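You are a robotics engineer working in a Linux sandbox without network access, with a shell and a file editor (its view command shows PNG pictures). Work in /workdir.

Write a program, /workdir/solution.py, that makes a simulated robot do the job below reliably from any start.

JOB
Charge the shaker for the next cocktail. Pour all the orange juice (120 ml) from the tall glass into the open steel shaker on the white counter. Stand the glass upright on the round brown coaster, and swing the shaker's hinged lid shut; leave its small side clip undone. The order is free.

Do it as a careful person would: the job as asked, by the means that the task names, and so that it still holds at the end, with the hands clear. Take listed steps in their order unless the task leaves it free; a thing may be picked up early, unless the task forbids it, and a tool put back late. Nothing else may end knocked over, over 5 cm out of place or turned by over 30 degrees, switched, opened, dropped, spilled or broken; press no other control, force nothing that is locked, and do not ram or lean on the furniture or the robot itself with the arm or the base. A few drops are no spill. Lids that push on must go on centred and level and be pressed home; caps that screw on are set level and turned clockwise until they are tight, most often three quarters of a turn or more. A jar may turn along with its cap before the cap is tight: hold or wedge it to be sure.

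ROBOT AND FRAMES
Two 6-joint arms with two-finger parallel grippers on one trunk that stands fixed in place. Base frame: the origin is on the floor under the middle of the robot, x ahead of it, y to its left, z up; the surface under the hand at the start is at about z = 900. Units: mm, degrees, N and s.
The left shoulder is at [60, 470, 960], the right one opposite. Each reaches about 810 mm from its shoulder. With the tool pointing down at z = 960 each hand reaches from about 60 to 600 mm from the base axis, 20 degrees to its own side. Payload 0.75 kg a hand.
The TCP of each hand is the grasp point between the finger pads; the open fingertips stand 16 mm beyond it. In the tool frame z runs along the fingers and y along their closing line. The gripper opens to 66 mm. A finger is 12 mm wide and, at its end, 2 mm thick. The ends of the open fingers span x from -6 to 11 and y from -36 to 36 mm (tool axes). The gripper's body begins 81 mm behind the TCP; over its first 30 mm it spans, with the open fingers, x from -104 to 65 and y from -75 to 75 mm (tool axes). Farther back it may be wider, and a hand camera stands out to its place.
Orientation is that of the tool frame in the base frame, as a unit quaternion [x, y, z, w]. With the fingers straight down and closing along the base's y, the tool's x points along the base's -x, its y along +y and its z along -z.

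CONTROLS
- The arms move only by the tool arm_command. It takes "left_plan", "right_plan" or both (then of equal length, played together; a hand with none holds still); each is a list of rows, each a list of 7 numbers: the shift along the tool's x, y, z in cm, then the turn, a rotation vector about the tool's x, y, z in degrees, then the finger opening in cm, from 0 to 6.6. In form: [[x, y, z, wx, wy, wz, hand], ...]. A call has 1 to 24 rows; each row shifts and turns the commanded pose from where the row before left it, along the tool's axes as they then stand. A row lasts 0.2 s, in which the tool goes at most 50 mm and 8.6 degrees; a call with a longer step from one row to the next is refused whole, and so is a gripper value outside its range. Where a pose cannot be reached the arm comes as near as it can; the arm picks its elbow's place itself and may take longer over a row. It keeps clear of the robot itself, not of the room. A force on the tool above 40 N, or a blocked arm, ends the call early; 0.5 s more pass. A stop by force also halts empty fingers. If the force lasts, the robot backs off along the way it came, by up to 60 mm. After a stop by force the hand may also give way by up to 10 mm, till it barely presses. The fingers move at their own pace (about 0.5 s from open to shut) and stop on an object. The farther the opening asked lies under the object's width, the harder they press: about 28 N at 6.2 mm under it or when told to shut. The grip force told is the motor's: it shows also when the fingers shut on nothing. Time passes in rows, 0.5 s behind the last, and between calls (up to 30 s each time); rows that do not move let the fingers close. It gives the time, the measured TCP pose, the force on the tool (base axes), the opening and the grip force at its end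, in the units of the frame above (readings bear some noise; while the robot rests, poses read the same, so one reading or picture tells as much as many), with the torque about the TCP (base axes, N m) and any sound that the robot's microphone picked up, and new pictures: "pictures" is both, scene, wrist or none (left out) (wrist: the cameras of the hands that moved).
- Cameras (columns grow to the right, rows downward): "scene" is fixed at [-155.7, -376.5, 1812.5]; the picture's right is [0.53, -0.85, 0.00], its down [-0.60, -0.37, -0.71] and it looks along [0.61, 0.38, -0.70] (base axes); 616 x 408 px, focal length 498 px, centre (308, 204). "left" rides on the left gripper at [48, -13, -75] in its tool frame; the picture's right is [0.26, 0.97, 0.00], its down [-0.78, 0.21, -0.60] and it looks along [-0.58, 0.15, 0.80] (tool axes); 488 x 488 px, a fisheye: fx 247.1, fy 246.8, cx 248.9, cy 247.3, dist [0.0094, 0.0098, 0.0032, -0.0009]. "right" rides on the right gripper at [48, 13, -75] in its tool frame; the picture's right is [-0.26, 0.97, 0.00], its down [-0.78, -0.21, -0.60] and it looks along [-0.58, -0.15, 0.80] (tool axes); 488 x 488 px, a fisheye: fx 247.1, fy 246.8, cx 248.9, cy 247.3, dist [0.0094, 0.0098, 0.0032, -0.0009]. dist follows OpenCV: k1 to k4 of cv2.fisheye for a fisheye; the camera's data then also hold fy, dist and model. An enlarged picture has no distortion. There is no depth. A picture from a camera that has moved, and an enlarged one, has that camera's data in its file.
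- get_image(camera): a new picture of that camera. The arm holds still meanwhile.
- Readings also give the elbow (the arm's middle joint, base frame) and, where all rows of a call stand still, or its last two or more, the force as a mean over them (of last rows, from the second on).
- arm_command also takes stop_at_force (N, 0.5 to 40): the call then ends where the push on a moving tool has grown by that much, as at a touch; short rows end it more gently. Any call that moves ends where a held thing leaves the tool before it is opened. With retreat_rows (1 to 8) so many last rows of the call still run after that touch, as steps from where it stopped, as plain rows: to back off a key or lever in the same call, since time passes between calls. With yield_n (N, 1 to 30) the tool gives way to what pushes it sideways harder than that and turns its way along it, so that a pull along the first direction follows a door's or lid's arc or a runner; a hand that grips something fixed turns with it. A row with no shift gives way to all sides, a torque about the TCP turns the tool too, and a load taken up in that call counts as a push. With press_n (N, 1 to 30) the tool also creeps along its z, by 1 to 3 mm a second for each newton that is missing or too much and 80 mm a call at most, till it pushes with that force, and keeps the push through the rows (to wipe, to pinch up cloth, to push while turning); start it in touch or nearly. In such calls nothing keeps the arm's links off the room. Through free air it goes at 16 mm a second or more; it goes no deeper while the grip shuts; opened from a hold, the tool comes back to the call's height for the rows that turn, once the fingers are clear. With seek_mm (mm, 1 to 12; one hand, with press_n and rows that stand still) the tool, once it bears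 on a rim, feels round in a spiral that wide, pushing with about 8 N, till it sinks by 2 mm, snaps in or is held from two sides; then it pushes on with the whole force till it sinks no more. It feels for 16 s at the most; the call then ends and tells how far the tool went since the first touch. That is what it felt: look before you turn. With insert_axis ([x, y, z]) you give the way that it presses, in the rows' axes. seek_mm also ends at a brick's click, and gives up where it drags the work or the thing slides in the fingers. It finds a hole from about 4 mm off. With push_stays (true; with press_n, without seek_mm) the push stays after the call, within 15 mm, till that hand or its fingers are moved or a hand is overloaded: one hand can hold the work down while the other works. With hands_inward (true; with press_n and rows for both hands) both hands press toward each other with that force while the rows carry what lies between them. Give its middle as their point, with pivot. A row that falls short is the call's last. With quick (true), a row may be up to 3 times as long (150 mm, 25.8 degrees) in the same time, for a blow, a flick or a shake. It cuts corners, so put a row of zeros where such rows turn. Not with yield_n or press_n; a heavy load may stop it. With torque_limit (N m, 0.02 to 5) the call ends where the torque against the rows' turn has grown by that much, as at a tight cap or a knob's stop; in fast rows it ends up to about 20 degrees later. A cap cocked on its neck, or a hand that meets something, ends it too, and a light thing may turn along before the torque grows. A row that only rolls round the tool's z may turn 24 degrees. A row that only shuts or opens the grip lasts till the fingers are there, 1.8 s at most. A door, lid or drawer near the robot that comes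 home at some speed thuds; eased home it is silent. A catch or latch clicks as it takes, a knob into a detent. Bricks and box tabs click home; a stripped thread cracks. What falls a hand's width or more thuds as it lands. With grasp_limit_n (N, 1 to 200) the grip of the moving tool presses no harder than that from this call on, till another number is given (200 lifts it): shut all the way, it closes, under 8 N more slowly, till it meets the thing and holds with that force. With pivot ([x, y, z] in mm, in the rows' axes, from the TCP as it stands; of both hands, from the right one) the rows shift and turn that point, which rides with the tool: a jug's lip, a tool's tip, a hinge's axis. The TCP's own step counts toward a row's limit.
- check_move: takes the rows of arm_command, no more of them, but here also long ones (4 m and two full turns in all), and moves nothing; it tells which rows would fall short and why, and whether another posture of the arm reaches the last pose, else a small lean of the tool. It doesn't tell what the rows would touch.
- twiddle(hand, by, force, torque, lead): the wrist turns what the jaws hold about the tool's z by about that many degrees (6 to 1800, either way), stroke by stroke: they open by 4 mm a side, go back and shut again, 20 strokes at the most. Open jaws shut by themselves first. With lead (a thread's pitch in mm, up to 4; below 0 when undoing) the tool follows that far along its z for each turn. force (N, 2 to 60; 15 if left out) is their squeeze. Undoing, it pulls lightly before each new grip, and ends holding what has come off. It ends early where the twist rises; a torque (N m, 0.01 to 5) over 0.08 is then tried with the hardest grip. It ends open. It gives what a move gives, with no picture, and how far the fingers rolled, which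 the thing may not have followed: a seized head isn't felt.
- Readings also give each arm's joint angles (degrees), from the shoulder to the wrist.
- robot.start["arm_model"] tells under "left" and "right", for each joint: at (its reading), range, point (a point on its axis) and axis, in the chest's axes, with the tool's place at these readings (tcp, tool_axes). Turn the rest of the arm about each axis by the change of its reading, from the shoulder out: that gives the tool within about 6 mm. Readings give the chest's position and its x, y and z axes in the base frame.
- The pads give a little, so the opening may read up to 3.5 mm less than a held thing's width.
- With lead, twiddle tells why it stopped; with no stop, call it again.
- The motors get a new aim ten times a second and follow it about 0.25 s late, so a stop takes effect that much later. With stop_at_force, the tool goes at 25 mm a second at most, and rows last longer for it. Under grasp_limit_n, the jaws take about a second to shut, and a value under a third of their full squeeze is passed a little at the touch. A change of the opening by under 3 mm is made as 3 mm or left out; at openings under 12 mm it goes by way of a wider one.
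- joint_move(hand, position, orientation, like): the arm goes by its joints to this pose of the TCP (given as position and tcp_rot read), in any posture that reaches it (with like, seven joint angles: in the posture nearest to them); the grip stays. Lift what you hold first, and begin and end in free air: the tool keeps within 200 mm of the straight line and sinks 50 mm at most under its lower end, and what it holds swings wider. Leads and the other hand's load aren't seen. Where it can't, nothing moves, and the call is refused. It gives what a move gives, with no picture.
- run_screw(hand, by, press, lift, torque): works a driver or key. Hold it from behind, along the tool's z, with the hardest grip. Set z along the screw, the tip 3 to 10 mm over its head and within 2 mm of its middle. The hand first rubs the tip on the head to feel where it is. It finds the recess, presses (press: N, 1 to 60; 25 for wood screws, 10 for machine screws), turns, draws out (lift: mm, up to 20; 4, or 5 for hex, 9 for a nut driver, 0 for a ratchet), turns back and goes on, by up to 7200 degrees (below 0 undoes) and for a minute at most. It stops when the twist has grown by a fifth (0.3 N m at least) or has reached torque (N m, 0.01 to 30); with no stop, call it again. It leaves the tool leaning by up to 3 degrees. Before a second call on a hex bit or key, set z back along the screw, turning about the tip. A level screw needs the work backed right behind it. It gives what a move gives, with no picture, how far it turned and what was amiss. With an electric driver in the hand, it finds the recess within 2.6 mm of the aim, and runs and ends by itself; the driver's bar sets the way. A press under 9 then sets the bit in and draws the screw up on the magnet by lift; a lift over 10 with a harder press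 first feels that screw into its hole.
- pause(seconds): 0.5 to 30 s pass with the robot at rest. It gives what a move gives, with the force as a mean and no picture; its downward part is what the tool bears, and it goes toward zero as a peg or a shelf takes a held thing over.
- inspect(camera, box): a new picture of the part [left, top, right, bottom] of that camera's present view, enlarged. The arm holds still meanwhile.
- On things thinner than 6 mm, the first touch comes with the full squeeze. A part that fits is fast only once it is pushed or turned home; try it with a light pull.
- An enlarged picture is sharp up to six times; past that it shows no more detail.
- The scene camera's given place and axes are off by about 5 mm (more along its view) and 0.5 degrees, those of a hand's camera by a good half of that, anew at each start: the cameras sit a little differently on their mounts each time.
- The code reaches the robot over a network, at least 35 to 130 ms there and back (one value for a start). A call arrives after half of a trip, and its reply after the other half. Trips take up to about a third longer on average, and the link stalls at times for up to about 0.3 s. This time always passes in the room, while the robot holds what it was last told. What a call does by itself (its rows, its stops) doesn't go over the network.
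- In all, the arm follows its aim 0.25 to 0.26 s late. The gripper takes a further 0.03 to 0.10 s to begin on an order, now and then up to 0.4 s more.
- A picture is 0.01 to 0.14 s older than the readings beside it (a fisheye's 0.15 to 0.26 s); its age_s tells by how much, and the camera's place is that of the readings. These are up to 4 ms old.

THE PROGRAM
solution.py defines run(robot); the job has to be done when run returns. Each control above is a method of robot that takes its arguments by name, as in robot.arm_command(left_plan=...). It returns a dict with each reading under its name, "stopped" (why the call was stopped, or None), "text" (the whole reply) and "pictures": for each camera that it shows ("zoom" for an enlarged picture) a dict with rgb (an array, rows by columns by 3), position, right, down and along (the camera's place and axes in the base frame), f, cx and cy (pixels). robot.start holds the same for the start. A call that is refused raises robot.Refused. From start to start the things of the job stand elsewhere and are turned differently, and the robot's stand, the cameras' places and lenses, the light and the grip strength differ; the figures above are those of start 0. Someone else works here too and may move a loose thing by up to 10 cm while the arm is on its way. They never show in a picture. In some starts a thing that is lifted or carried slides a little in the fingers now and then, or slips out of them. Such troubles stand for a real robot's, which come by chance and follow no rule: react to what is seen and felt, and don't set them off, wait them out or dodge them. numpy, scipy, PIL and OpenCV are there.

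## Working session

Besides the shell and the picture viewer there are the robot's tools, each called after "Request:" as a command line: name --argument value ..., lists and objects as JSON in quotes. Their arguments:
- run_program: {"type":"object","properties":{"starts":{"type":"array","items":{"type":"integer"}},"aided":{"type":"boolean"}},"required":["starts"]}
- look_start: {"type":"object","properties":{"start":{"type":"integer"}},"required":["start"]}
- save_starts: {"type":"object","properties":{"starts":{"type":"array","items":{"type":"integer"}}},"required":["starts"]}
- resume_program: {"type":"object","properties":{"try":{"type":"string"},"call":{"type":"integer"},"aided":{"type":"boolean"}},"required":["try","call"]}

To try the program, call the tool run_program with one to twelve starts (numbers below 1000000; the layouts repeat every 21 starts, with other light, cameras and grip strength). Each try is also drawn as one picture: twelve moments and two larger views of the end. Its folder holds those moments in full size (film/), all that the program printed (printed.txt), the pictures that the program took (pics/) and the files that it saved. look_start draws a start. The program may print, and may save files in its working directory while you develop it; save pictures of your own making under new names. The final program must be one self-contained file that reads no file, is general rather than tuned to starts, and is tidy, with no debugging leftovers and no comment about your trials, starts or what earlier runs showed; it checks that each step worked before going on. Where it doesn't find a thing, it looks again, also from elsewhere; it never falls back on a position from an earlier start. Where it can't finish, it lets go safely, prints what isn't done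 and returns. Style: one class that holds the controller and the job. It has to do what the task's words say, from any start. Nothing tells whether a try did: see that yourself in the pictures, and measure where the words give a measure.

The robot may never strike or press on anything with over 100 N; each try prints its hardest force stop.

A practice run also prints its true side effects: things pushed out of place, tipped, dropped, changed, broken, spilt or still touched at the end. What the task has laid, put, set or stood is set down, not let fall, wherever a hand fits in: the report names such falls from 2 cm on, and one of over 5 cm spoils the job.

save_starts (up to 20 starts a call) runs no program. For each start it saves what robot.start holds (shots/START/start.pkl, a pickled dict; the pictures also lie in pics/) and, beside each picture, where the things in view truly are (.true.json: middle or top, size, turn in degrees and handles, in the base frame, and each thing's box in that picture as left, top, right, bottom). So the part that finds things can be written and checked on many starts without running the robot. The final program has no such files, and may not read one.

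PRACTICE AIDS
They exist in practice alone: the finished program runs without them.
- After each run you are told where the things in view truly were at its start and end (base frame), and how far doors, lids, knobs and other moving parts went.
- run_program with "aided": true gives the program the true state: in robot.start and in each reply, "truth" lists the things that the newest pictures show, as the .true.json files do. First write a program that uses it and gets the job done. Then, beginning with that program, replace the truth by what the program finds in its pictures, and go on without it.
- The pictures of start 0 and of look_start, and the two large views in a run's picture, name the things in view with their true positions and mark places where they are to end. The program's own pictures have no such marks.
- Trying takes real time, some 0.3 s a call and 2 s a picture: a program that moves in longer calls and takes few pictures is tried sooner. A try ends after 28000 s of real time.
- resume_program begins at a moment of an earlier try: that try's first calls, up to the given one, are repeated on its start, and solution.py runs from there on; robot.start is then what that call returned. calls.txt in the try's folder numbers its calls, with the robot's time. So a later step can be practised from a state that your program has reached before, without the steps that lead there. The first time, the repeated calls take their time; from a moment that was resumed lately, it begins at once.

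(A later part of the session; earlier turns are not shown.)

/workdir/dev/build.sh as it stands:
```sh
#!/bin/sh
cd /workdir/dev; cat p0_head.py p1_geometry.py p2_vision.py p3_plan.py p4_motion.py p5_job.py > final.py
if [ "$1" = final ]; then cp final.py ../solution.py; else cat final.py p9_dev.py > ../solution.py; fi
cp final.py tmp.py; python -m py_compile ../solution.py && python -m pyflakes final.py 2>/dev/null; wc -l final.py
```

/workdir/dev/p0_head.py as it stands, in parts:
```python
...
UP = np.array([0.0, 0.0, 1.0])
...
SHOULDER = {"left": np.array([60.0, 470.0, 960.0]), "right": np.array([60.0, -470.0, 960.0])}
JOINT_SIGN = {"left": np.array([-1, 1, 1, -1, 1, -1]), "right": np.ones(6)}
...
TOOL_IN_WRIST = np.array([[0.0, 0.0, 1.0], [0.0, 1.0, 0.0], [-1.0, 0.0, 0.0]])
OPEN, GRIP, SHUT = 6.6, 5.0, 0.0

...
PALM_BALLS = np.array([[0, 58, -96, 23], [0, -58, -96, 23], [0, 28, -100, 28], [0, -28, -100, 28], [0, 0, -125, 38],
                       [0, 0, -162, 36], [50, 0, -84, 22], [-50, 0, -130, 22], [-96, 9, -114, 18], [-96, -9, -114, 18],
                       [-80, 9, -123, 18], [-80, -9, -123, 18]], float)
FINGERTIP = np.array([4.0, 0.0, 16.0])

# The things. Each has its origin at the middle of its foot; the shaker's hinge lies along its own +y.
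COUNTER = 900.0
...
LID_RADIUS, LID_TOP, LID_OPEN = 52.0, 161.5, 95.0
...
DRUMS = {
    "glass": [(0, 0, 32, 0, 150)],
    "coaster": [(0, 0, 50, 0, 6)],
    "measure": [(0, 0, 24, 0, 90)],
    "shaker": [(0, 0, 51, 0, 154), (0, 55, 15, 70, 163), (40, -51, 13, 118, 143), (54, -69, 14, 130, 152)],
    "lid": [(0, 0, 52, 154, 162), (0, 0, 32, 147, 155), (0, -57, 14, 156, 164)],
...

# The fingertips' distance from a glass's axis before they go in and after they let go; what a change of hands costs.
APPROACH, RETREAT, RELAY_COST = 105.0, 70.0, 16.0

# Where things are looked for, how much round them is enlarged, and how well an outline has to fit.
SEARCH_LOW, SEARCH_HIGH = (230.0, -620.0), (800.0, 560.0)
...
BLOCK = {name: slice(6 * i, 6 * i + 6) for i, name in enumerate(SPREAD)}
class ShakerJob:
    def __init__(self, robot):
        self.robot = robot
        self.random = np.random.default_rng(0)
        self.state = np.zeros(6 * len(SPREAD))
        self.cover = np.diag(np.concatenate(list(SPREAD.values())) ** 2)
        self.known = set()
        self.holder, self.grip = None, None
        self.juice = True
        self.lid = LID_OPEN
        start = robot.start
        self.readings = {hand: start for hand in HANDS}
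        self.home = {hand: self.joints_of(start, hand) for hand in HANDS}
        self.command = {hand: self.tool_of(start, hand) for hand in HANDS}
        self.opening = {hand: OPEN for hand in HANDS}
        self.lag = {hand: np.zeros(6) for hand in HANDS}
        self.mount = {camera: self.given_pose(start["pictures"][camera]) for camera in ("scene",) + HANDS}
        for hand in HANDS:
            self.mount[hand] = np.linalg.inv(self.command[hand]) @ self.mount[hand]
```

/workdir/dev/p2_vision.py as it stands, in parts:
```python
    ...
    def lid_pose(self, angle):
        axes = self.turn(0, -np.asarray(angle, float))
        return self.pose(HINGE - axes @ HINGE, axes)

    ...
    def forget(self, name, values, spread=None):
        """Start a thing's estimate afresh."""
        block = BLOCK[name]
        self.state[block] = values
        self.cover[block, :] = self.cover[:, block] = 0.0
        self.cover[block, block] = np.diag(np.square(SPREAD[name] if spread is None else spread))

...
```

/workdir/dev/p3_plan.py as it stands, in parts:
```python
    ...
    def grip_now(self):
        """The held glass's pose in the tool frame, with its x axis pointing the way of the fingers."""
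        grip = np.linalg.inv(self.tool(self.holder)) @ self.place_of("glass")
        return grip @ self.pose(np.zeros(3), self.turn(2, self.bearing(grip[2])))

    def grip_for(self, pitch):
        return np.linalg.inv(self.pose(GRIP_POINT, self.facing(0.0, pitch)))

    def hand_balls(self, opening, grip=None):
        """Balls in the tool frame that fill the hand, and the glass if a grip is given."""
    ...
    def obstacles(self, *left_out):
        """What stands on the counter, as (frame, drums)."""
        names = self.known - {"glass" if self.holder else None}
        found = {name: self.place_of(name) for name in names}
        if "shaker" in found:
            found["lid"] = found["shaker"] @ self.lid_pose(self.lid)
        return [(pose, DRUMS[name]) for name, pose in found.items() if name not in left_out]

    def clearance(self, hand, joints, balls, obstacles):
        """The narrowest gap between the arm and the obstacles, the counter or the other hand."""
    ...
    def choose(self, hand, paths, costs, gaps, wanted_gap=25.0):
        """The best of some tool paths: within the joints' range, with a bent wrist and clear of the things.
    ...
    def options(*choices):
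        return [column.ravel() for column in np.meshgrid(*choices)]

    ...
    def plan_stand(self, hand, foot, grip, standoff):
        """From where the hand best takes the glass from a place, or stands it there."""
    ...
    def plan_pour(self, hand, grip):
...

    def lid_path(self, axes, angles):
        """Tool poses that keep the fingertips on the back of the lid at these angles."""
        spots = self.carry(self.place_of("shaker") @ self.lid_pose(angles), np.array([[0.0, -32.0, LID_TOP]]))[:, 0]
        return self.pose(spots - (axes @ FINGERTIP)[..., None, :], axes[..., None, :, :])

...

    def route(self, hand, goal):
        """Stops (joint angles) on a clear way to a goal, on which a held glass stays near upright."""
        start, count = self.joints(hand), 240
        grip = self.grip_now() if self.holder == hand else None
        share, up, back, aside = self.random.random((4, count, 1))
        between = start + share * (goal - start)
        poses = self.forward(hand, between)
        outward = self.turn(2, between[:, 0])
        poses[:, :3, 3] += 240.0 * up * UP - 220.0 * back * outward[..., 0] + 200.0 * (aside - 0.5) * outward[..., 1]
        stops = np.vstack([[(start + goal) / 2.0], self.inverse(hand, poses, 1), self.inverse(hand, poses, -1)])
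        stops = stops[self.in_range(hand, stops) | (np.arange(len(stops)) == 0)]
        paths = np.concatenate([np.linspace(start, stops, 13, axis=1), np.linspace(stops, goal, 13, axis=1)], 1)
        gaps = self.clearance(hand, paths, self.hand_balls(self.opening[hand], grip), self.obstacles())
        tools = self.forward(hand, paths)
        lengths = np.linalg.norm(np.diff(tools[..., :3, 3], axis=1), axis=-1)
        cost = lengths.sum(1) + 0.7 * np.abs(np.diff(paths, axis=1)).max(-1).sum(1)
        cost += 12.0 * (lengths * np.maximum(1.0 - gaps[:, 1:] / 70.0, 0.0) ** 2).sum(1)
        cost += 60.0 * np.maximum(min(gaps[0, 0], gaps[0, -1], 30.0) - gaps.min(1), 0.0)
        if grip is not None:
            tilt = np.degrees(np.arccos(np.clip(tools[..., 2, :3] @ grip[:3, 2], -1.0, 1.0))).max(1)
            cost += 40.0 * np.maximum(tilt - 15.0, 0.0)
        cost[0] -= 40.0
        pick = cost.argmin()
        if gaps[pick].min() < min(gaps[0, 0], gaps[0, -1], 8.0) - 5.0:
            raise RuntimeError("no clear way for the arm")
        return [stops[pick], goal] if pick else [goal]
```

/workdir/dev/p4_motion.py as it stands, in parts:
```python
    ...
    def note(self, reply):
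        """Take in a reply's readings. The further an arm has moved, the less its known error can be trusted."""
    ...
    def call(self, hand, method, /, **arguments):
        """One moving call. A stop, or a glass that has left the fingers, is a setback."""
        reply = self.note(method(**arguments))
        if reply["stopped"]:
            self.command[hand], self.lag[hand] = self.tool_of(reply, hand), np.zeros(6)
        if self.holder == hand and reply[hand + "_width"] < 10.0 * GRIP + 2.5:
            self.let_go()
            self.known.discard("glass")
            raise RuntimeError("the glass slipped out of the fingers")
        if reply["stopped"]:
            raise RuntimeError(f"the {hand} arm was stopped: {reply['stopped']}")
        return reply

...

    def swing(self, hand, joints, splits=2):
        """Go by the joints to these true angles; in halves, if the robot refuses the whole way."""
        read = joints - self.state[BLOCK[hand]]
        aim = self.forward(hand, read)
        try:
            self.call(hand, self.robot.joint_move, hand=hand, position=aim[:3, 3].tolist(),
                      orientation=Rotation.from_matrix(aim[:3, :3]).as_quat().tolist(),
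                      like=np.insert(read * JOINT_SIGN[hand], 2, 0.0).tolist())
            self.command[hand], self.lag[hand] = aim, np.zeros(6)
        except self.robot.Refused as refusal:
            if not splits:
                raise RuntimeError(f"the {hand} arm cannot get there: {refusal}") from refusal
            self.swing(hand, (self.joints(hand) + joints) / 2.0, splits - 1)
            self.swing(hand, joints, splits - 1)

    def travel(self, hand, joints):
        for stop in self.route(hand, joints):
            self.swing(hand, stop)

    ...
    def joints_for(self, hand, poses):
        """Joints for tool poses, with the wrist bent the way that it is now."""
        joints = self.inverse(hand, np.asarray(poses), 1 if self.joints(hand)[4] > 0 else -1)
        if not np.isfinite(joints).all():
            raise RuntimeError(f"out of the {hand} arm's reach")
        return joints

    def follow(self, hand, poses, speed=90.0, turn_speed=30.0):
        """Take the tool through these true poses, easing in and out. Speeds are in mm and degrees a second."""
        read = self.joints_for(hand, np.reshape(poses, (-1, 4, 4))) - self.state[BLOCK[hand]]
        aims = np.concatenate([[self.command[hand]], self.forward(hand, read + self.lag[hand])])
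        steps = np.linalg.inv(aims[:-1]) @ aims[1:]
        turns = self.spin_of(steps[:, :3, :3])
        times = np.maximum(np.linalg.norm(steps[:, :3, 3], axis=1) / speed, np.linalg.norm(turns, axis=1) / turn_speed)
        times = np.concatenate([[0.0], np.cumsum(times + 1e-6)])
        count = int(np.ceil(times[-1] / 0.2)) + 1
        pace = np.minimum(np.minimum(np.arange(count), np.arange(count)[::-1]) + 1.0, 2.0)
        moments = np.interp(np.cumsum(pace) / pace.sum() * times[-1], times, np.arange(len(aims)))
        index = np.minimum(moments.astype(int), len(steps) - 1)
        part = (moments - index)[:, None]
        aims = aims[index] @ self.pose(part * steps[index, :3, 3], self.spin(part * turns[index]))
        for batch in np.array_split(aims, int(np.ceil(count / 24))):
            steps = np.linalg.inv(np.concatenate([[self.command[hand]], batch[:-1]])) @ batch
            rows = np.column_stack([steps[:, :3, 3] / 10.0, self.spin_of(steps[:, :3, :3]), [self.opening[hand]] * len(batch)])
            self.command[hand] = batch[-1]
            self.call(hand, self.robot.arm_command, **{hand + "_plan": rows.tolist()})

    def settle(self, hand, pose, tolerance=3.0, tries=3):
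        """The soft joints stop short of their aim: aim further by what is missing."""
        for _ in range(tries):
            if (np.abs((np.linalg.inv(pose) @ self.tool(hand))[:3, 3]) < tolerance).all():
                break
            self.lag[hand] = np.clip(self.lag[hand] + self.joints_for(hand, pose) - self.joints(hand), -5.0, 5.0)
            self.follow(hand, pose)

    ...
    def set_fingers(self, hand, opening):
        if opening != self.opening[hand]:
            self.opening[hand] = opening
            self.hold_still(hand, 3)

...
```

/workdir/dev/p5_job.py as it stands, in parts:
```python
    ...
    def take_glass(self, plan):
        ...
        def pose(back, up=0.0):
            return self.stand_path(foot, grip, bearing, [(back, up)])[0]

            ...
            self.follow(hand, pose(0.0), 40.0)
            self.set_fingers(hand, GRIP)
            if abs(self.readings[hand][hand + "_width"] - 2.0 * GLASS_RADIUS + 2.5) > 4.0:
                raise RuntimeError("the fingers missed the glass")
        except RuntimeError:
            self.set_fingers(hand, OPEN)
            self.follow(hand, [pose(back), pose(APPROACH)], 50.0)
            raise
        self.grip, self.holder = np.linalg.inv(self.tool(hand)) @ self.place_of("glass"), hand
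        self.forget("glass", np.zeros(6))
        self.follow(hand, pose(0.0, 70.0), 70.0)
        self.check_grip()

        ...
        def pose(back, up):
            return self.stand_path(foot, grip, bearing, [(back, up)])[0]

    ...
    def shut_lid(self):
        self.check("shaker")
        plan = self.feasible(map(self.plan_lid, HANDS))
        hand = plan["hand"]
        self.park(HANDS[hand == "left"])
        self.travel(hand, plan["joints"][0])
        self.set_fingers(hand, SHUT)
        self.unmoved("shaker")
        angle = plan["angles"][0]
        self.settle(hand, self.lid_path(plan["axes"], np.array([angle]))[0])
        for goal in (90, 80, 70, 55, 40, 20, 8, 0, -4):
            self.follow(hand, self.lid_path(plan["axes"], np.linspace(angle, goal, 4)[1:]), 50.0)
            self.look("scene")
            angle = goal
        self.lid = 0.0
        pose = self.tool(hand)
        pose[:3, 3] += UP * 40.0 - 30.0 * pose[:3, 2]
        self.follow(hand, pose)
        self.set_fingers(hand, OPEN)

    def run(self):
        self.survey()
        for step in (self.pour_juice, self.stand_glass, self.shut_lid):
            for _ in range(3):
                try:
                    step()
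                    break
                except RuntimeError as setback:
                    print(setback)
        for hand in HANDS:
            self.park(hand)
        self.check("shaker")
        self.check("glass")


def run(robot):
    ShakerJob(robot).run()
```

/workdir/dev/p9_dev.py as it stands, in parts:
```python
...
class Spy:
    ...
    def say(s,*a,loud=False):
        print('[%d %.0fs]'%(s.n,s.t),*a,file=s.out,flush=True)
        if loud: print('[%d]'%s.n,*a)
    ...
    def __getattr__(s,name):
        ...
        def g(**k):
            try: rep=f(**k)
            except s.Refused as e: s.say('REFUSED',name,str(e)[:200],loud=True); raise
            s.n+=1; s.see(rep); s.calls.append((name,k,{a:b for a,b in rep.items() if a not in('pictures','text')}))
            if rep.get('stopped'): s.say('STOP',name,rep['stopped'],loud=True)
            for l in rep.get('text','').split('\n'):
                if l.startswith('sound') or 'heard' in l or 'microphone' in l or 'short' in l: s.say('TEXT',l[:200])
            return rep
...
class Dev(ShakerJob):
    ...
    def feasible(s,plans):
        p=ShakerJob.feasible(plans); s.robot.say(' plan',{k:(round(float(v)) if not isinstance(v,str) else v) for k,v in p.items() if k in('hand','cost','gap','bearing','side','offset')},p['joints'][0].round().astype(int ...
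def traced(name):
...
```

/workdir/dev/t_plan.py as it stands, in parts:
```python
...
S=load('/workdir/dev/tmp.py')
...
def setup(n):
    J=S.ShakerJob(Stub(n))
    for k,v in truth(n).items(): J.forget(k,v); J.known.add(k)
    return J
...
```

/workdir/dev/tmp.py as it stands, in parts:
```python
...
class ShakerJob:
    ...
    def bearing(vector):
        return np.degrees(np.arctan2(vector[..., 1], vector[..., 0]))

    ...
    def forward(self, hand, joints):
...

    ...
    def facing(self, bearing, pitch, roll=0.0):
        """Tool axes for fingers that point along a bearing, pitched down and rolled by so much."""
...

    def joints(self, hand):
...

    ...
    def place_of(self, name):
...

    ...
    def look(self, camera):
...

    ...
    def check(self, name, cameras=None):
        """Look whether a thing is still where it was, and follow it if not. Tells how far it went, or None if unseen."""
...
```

View /workdir/view/a.png

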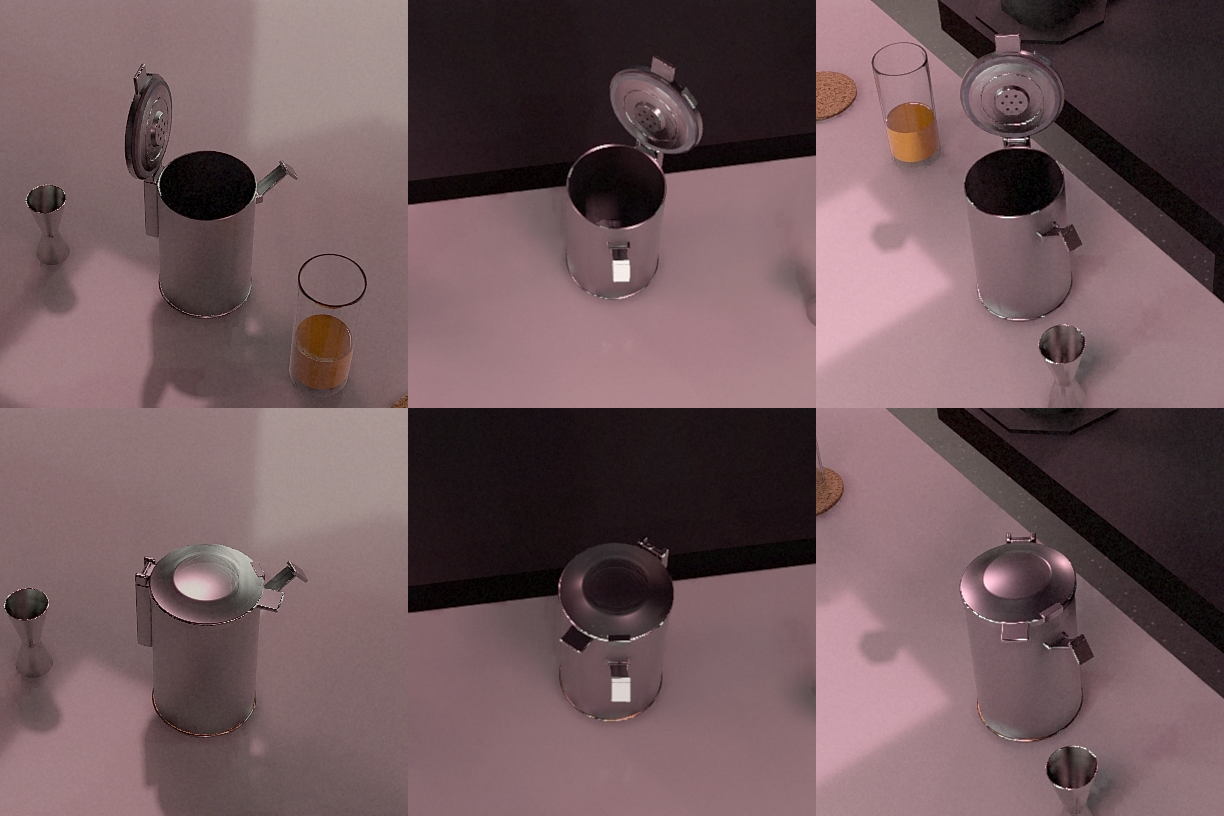

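```bash
cd /workdir
cat > dev/ed.py <<'E'
def sub(p,old,new):
    p='/workdir/dev/'+p; s=open(p).read(); assert s.count(old)==1,(p,s.count(old),old); open(p,'w').write(s.replace(old,new))
def span(p,a,b,new):
    p='/workdir/dev/'+p; s=open(p).read(); i=s.index(a); j=s.index(b,i+1) if b else len(s); open(p,'w').write(s[:i]+new+s[j:])
E
cd dev; python - <<'E'
from ed import *
span('p3_plan.py',"    def lid_path","    def route",'''    def lid_path(self, axes, spot, angles, lifts=0.0):
        """Tool poses that keep the fingertips over a spot on the back of the lid, at these angles of it."""
        lids = self.place_of("shaker") @ self.lid_pose(angles)
        tips = np.einsum("aij,...j->...ai", lids[:, :3, :2], spot) + lids[:, :3, 3]
        tips = tips + (LID_TOP + np.asarray(lifts))[..., None] * lids[:, :3, 2]
        return self.pose(tips - (axes @ FINGERTIP)[..., None, :], axes[..., None, :, :])

    def plan_lid(self, hand):
        spots = np.array([[0.0, -32.0], [-26.0, -22.0], [26.0, -22.0]])
        aside, pitch, spot, lift = self.options(np.arange(-60.0, 61.0, 10.0), [15.0, 25.0, 35.0, 45.0, 55.0],
                                                range(len(spots)), [40.0, 60.0])
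        shaker = self.place_of("shaker")
        axes = self.facing(self.bearing(shaker[:3, 3] - SHOULDER[hand]) + aside, pitch)
        angles = np.append(self.lid, np.linspace(self.lid, 0.0, 6))
        balls = self.hand_balls(SHUT)

        def gaps(joints):
            found = [self.clearance(hand, joints[:, 0], balls, self.obstacles())]
            for step, angle in enumerate(angles):
                lid = [(shaker @ self.lid_pose(angle), DRUMS["lid"])]
                found.append(self.clearance(hand, joints[:, step], PALM_BALLS, self.obstacles("lid") + lid))
            return np.min(found, 0)

        against = np.maximum(axes[:, :, 2] @ shaker[:3, 1], 0.0)
        plan = self.choose(hand, self.lid_path(axes, spots[spot], angles, np.outer(lift, np.eye(len(angles))[0])),
                           0.03 * np.abs(aside) + 0.15 * np.abs(pitch - 40.0) + 12.0 * against + 2.0 * (spot > 0)
                           + 0.03 * lift, gaps)
        index = plan.get("index", 0)
        return dict(plan, axes=axes[index], spot=spots[spot[index]], lift=lift[index])

    def plan_relay(self, taker, grip):
        """Where the held glass can be stood for the other hand: among the things or just behind them, so on the counter."""
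        best, held = {"cost": np.inf}, self.grip_now()
        others = {name: self.place_of(name)[:3, 3] for name in self.known - {"glass"}}
        for other in others.values():
            for share, behind in zip(*self.options(np.linspace(0.0, 0.8, 5), [0.0, 50.0, 100.0])):
                foot = self.glass_stood + share * (other - self.glass_stood) + [behind, 0.0, 0.0]
                foot[2] = COUNTER
                room = min(np.linalg.norm(place - foot) - ELBOW_ROOM[name] for name, place in others.items())
                if room > 0.0:
                    plan = self.plan_stand(self.holder, foot, held, RETREAT)
                    cost = plan["cost"] + self.plan_stand(taker, foot, grip, APPROACH)["cost"] + 0.05 * max(50.0 - room, 0.0)
                    if cost < best["cost"]:
                        best = dict(plan, cost=cost, foot=foot)
        return best

''')
sub('p0_head.py',"APPROACH, RETREAT, RELAY_COST = 105.0, 70.0, 16.0\n",'APPROACH, RETREAT, RELAY_COST = 105.0, 70.0, 16.0\nELBOW_ROOM = {"shaker": 140.0, "coaster": 95.0, "measure": 90.0}\n')
sub('p0_head.py',"        self.holder, self.grip = None, None\n","        self.holder, self.grip, self.glass_stood = None, None, None\n        self.heard = set()\n")
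sub('p5_job.py',"        self.grip, self.holder = np.linalg","        self.glass_stood = foot\n        self.grip, self.holder = np.linalg")
sub('p4_motion.py',"""        reply = self.note(method(**arguments))
""","""        reply = self.note(method(**arguments))
        self.clicked = self.clicked or "click" in (reply.get("heard") or "")
""")
sub('p0_head.py',"self.heard = set()","self.clicked = False")
span('p4_motion.py',"    def swing","    def travel",'''    def aim_for(self, hand, joints, motion):
        """The pose to command for true joint angles, allowing for the soft joints' sag and their friction."""
        reach = np.linalg.norm((self.forward(hand, joints)[..., :3, 3] - SHOULDER[hand])[..., :2], axis=-1, keepdims=True)
        load = (self.holder == hand) * (1.0 if self.juice else 0.65)
        sag, friction = (np.array(base) + reach / 600.0 * np.array(slope) for base, slope in (SAG, FRICTION))
        give = sag + load * reach / 600.0 * np.array(LOAD_SAG) + friction * np.clip(motion / 0.15, -1.0, 1.0)
        return self.forward(hand, joints - self.state[BLOCK[hand]] + give + self.lag[hand])

    def swing(self, hand, joints, splits=4):
        """Go by the joints to these true angles; in halves, if the robot refuses the whole way."""
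        self.lag[hand] = np.zeros(6)
        aim = self.aim_for(hand, joints, joints - self.joints(hand))
        try:
            self.call(hand, self.robot.joint_move, hand=hand, position=aim[:3, 3].tolist(),
                      orientation=Rotation.from_matrix(aim[:3, :3]).as_quat().tolist(),
                      like=np.insert((joints - self.state[BLOCK[hand]]) * JOINT_SIGN[hand], 2, 0.0).tolist())
            self.command[hand] = aim
        except self.robot.Refused as refusal:
            if not splits:
                raise RuntimeError(f"the {hand} arm cannot get there: {refusal}") from refusal
            self.swing(hand, (self.joints(hand) + joints) / 2.0, splits - 1)
            self.swing(hand, joints, splits - 1)

''')
sub('p4_motion.py','''        read = self.joints_for(hand, np.reshape(poses, (-1, 4, 4))) - self.state[BLOCK[hand]]
        aims = np.concatenate([[self.command[hand]], self.forward(hand, read + self.lag[hand])])
''','''        joints = np.vstack([self.joints(hand), self.joints_for(hand, np.reshape(poses, (-1, 4, 4)))])
        legs = np.stack([joints[:-1], joints[1:]], 1)
        aims = self.aim_for(hand, legs, np.diff(legs, axis=1)).reshape(-1, 4, 4)
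        aims = np.concatenate([[self.command[hand]], aims])
''')
sub('p4_motion.py',"self.joints_for(hand, pose) - self.joints(hand), -5.0, 5.0)","0.8 * (self.joints_for(hand, pose) - self.joints(hand)), -2.0, 2.0)")
sub('p0_head.py',"OPEN, GRIP, SHUT",'''# How far the soft joints stay off their aim: as a base and per 600 mm of reach, and for a full glass at that reach.
SAG = [0.0, 0.45, -0.4, 0.0, -0.15, 0.0], [0.0, -1.9, 0.1, 0.0, 0.0, 0.0]
FRICTION = [0.18, 0.05, 0.4, 0.2, 0.3, 0.2], [0.0, 1.1, 0.0, 0.0, 0.0, 0.0]
LOAD_SAG = [0.0, -0.62, -0.4, 0.0, 0.0, 0.0]
OPEN, GRIP, SHUT''')
span('p5_job.py','''        angle = plan["angles"][0]''',"    def run(self)",'''
        def path(angles, lifts=0.0):
            return self.lid_path(plan["axes"], plan["spot"], np.array(angles, float), lifts)

        self.settle(hand, path([self.lid], plan["lift"])[0])
        self.clicked = False
        self.follow(hand, path(np.linspace(self.lid, 15.0, 12)), 45.0)
        for depth in range(0, 24, 4):
            if self.clicked:
                break
            self.follow(hand, path([0.0], 6.0 - depth), 20.0)
        self.lid = 0.0
        self.follow(hand, path([0.0], 45.0), 60.0)
        self.set_fingers(hand, OPEN)

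''')
sub('p9_dev.py',"s.say('REFUSED',name,str(e)[:200],loud=True)","s.say('REFUSED',name,str(e)[:200],np.round(k.get('like',[])),loud=name!='joint_move')")
sub('p9_dev.py',"'side','offset')","'side','offset','lift')")
E
./build.sh; cat > t_lid.py <<'E'
from t_plan import *
rng=np.random.default_rng(0); J=setup(0); J.known={'shaker'}; bad=0; out=[]
for i in range(300):
    x,y,w=rng.uniform(300,680),rng.uniform(-150,290),rng.uniform(0,360)
    J.forget('shaker',[x,y,900,0,0,w]); P=[J.plan_lid(h) for h in S.HANDS]; p=min(P,key=lambda p:p['cost'])
    pour=min(J.plan_pour(h,J.grip_for(5))['cost'] for h in S.HANDS)
    out.append((p['cost'],pour))
    if p['cost']>28 or pour>24: print(round(x),round(y),'hinge',round((w+270)%360-180),'lid',round(p['cost'],1),round(p.get('gap',0)),'pour',round(pour,1))
print(np.percentile(np.minimum(out,99),[50,90,95],axis=0))
J=setup(4); p=J.plan_lid('left'); print(p['cost'],p['gap'],p['spot'],p['lift'],p['joints'].round())
E
python t_lid.py
```

```text
1094 final.py
626 -135 hinge -7 lid 43.8 4 pour 3.0
673 152 hinge -36 lid inf 0 pour 2.8
661 52 hinge 3 lid inf 0 pour 6.4
654 -99 hinge -8 lid inf 0 pour 5.3
659 -94 hinge 41 lid inf 0 pour 5.2
634 207 hinge -30 lid inf 0 pour 1.9
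664 257 hinge -1 lid inf 0 pour 3.3
670 72 hinge 1 lid inf 0 pour 6.1
567 -21 hinge 6 lid inf 0 pour 2.4
618 183 hinge -21 lid inf 0 pour 2.4
676 -34 hinge 29 lid inf 0 pour 8.0
674 218 hinge 10 lid inf 0 pour 3.6
564 108 hinge -6 lid 39.4 5 pour 2.5
570 221 hinge -26 lid inf 0 pour 2.4
532 142 hinge -32 lid inf 0 pour 2.5
587 63 hinge -15 lid inf 0 pour 3.7
669 -119 hinge 11 lid inf 0 pour 5.5
621 -90 hinge -1 lid inf 0 pour 2.4
609 -111 hinge 59 lid inf 0 pour 3.6
657 5 hinge -115 lid 13.0 33 pour 28.6
645 27 hinge 25 lid inf 0 pour 5.2
[[ 3.78288748  3.73502007]
 [15.10198484 13.80321858]
 [99.         15.23643446]]
35.94607386539902 6.904409976691131 [-26. -22.] 60.0 [[ -6.  43.  37. -63.  54.  65.]
 [ -6.  26.  66. -72.  50.  79.]
 [ -7.  20.  75. -74.  48.  83.]
 [ -7.  16.  83. -78.  47.  89.]
 [ -7.  13.  91. -82.  46.  95.]
 [ -7.  11.  97. -87.  46. 102.]
 [ -7.  12. 101. -92.  46. 108.]]
```

```bash
cd /workdir/dev; python - <<'E'
from ed import *
span('p3_plan.py',"    def lid_path","    def plan_relay",'''    def lid_path(self, axes, stroke, angles, away=0.0, lift=0.0):
        """Tool poses that keep a stroke's point of the fingers on its spot of the lid, at these angles of the lid.

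        `away` is the share of the stroke's run-up that is still to go, `lift` a height over the lid's back.
        """
        touch, spot, run_up = (stroke[..., None, columns] for columns in (slice(0, 3), slice(3, 6), slice(6, 9)))
        lids = self.place_of("shaker") @ self.lid_pose(angles)
        spots = spot + np.reshape(away, (-1, 1)) * run_up + lift * UP
        places = (lids[:, :3, :3] @ spots[..., None])[..., 0] + lids[:, :3, 3]
        return self.pose(places - touch @ np.swapaxes(axes, -1, -2), axes[..., None, :, :])

    def plan_lid(self, hand):
        aside, pitch, kind = self.options(np.arange(-60.0, 61.0, 10.0), [15.0, 25.0, 35.0, 45.0, 55.0], range(len(STROKES)))
        shaker = self.place_of("shaker")
        axes = self.facing(self.bearing(shaker[:3, 3] - SHOULDER[hand]) + aside, pitch)
        angles = np.append(self.lid, np.linspace(self.lid, 0.0, 6))
        balls = self.hand_balls(SHUT)

        def gaps(joints):
            found = [self.clearance(hand, joints[:, 0], balls, self.obstacles())]
            for step, angle in enumerate(angles):
                lid = [(shaker @ self.lid_pose(angle), DRUMS["lid"])]
                found.append(self.clearance(hand, joints[:, step], PALM_BALLS, self.obstacles("lid") + lid))
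            return np.min(found, 0)

        towards_hinge = axes[:, :, 2] @ shaker[:3, 1]
        misfit = np.where(STROKES[kind, 7] < 0.0, 100.0 * (towards_hinge < 0.65), 12.0 * np.maximum(towards_hinge, 0.0))
        plan = self.choose(hand, self.lid_path(axes, STROKES[kind], angles, np.eye(len(angles))[0]),
                           0.03 * np.abs(aside) + 0.15 * np.abs(pitch - 40.0) + misfit + STROKES[kind, 9], gaps)
        index = plan.get("index", 0)
        return dict(plan, axes=axes[index], stroke=STROKES[kind[index]])

''')
sub('p0_head.py',"FINGERTIP = np.array([4.0, 0.0, 16.0])\n","")
sub('p0_head.py',"\n# The fingertips' distance",'''# Shutting the lid: the point of the shut fingers that touches it, the spot on the lid, the run-up to it, and a cost.
# The fingertips push its back; where they cannot get behind it, their underside draws it along by its tab.
STROKES = np.array([[4, 0, 16, 0, -32, LID_TOP, 0, 0, 40, 0], [4, 0, 16, 0, -32, LID_TOP, 0, 0, 60, 1],
                    [4, 0, 16, 26, -22, LID_TOP, 0, 0, 55, 3], [4, 0, 16, -26, -22, LID_TOP, 0, 0, 55, 3],
                    [13, 0, -6, 0, -64, LID_TOP, 0, -32, 6, 14]], float)

# The fingertips' distance''')
span('p5_job.py','''        def path(angles, lifts''',"    def run(self)",'''        def path(angles, away=0.0, lift=0.0):
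            return self.lid_path(plan["axes"], plan["stroke"], np.array(angles, float), away, lift)

        self.settle(hand, path([self.lid], 1.0)[0])
        self.check("shaker", [hand])
        self.clicked = False
        self.follow(hand, path([self.lid], 0.3), 40.0)
        for a,b in ((self.lid,85),(85,70),(70,55),(55,35),(35,15)):
            self.follow(hand, path(np.linspace(a, b, 3)), 45.0); self.look("scene")
        for depth in range(0, 24, 4):
            if self.clicked:
                break
            self.follow(hand, path([0.0], lift=6.0 - depth), 20.0)
        self.lid = 0.0
        self.follow(hand, path([0.0], lift=45.0), 60.0)
        self.set_fingers(hand, OPEN)

''')
sub('p9_dev.py',"p['joints'][0].round()","p.get('stroke',np.zeros(10))[3:].astype(int)[[0,1,5]],p['joints'][0].round()")
E
./build.sh; sed -i "s/p\['spot'\],p\['lift'\]/p['stroke']/" t_lid.py; python t_lid.py
```

```text
1103 final.py
626 -135 hinge -7 lid inf 0 pour 3.0
673 152 hinge -36 lid inf 0 pour 2.8
661 52 hinge 3 lid inf 0 pour 6.4
654 -99 hinge -8 lid inf 0 pour 5.3
659 -94 hinge 41 lid inf 0 pour 5.2
634 207 hinge -30 lid inf 0 pour 1.9
664 257 hinge -1 lid inf 0 pour 3.3
670 72 hinge 1 lid inf 0 pour 6.1
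567 -21 hinge 6 lid inf 0 pour 2.4
618 183 hinge -21 lid inf 0 pour 2.4
676 -34 hinge 29 lid inf 0 pour 8.0
674 218 hinge 10 lid inf 0 pour 3.6
587 63 hinge -15 lid inf 0 pour 3.7
669 -119 hinge 11 lid inf 0 pour 5.5
621 -90 hinge -1 lid inf 0 pour 2.4
609 -111 hinge 59 lid inf 0 pour 3.6
657 5 hinge -115 lid 12.8 33 pour 28.6
645 27 hinge 25 lid inf 0 pour 5.2
[[ 2.63336785  3.73502007]
 [14.25900471 13.80321858]
 [99.         15.23643446]]
20.915460066771335 26.940995218006407 [ 13.    0.   -6.    0.  -64.  161.5   0.  -32.    6.   14. ] [[ -29.   30.   45.   39.   39.  -39.]
 [ -29.   26.   58.   48.   33.  -50.]
 [ -31.   17.   71.   56.   31.  -60.]
 [ -34.   11.   83.   67.   31.  -72.]
 [ -36.    6.   94.   78.   31.  -85.]
 [ -38.    5.  103.   90.   32.  -99.]
 [ -38.    7.  108.  101.   33. -113.]]
```

```bash
cd /workdir/dev; python - <<'E'
from ed import *
sub('p3_plan.py',"np.arange(-60.0, 61.0, 10.0), [15.0, 25.0, 35.0, 45.0, 55.0], range","np.arange(-60.0, 61.0, 10.0), np.arange(5.0, 56.0, 10.0), range")
sub('p0_head.py',"0, -32, 6, 14]","0, -27, 5, 14]")
E
./build.sh; python t_lid.py
```

```text
1103 final.py
673 152 hinge -36 lid inf 0 pour 2.8
661 52 hinge 3 lid inf 0 pour 6.4
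654 -99 hinge -8 lid inf 0 pour 5.3
659 -94 hinge 41 lid inf 0 pour 5.2
670 72 hinge 1 lid inf 0 pour 6.1
567 -21 hinge 6 lid inf 0 pour 2.4
676 -34 hinge 29 lid inf 0 pour 8.0
674 218 hinge 10 lid inf 0 pour 3.6
587 63 hinge -15 lid inf 0 pour 3.7
669 -119 hinge 11 lid inf 0 pour 5.5
621 -90 hinge -1 lid inf 0 pour 2.4
609 -111 hinge 59 lid inf 0 pour 3.6
657 5 hinge -115 lid 12.8 33 pour 28.6
645 27 hinge 25 lid inf 0 pour 5.2
[[ 2.63336785  3.73502007]
 [14.03518911 13.80321858]
 [25.2216947  15.23643446]]
20.758974901773332 22.001610013465857 [ 13.    0.   -6.    0.  -64.  161.5   0.  -27.    5.   14. ] [[ -29.   29.   47.   40.   38.  -40.]
 [ -29.   26.   58.   48.   33.  -50.]
 [ -31.   17.   71.   56.   31.  -60.]
 [ -34.   11.   83.   67.   31.  -72.]
 [ -36.    6.   94.   78.   31.  -85.]
 [ -38.    5.  103.   90.   32.  -99.]
 [ -38.    7.  108.  101.   33. -113.]]
```

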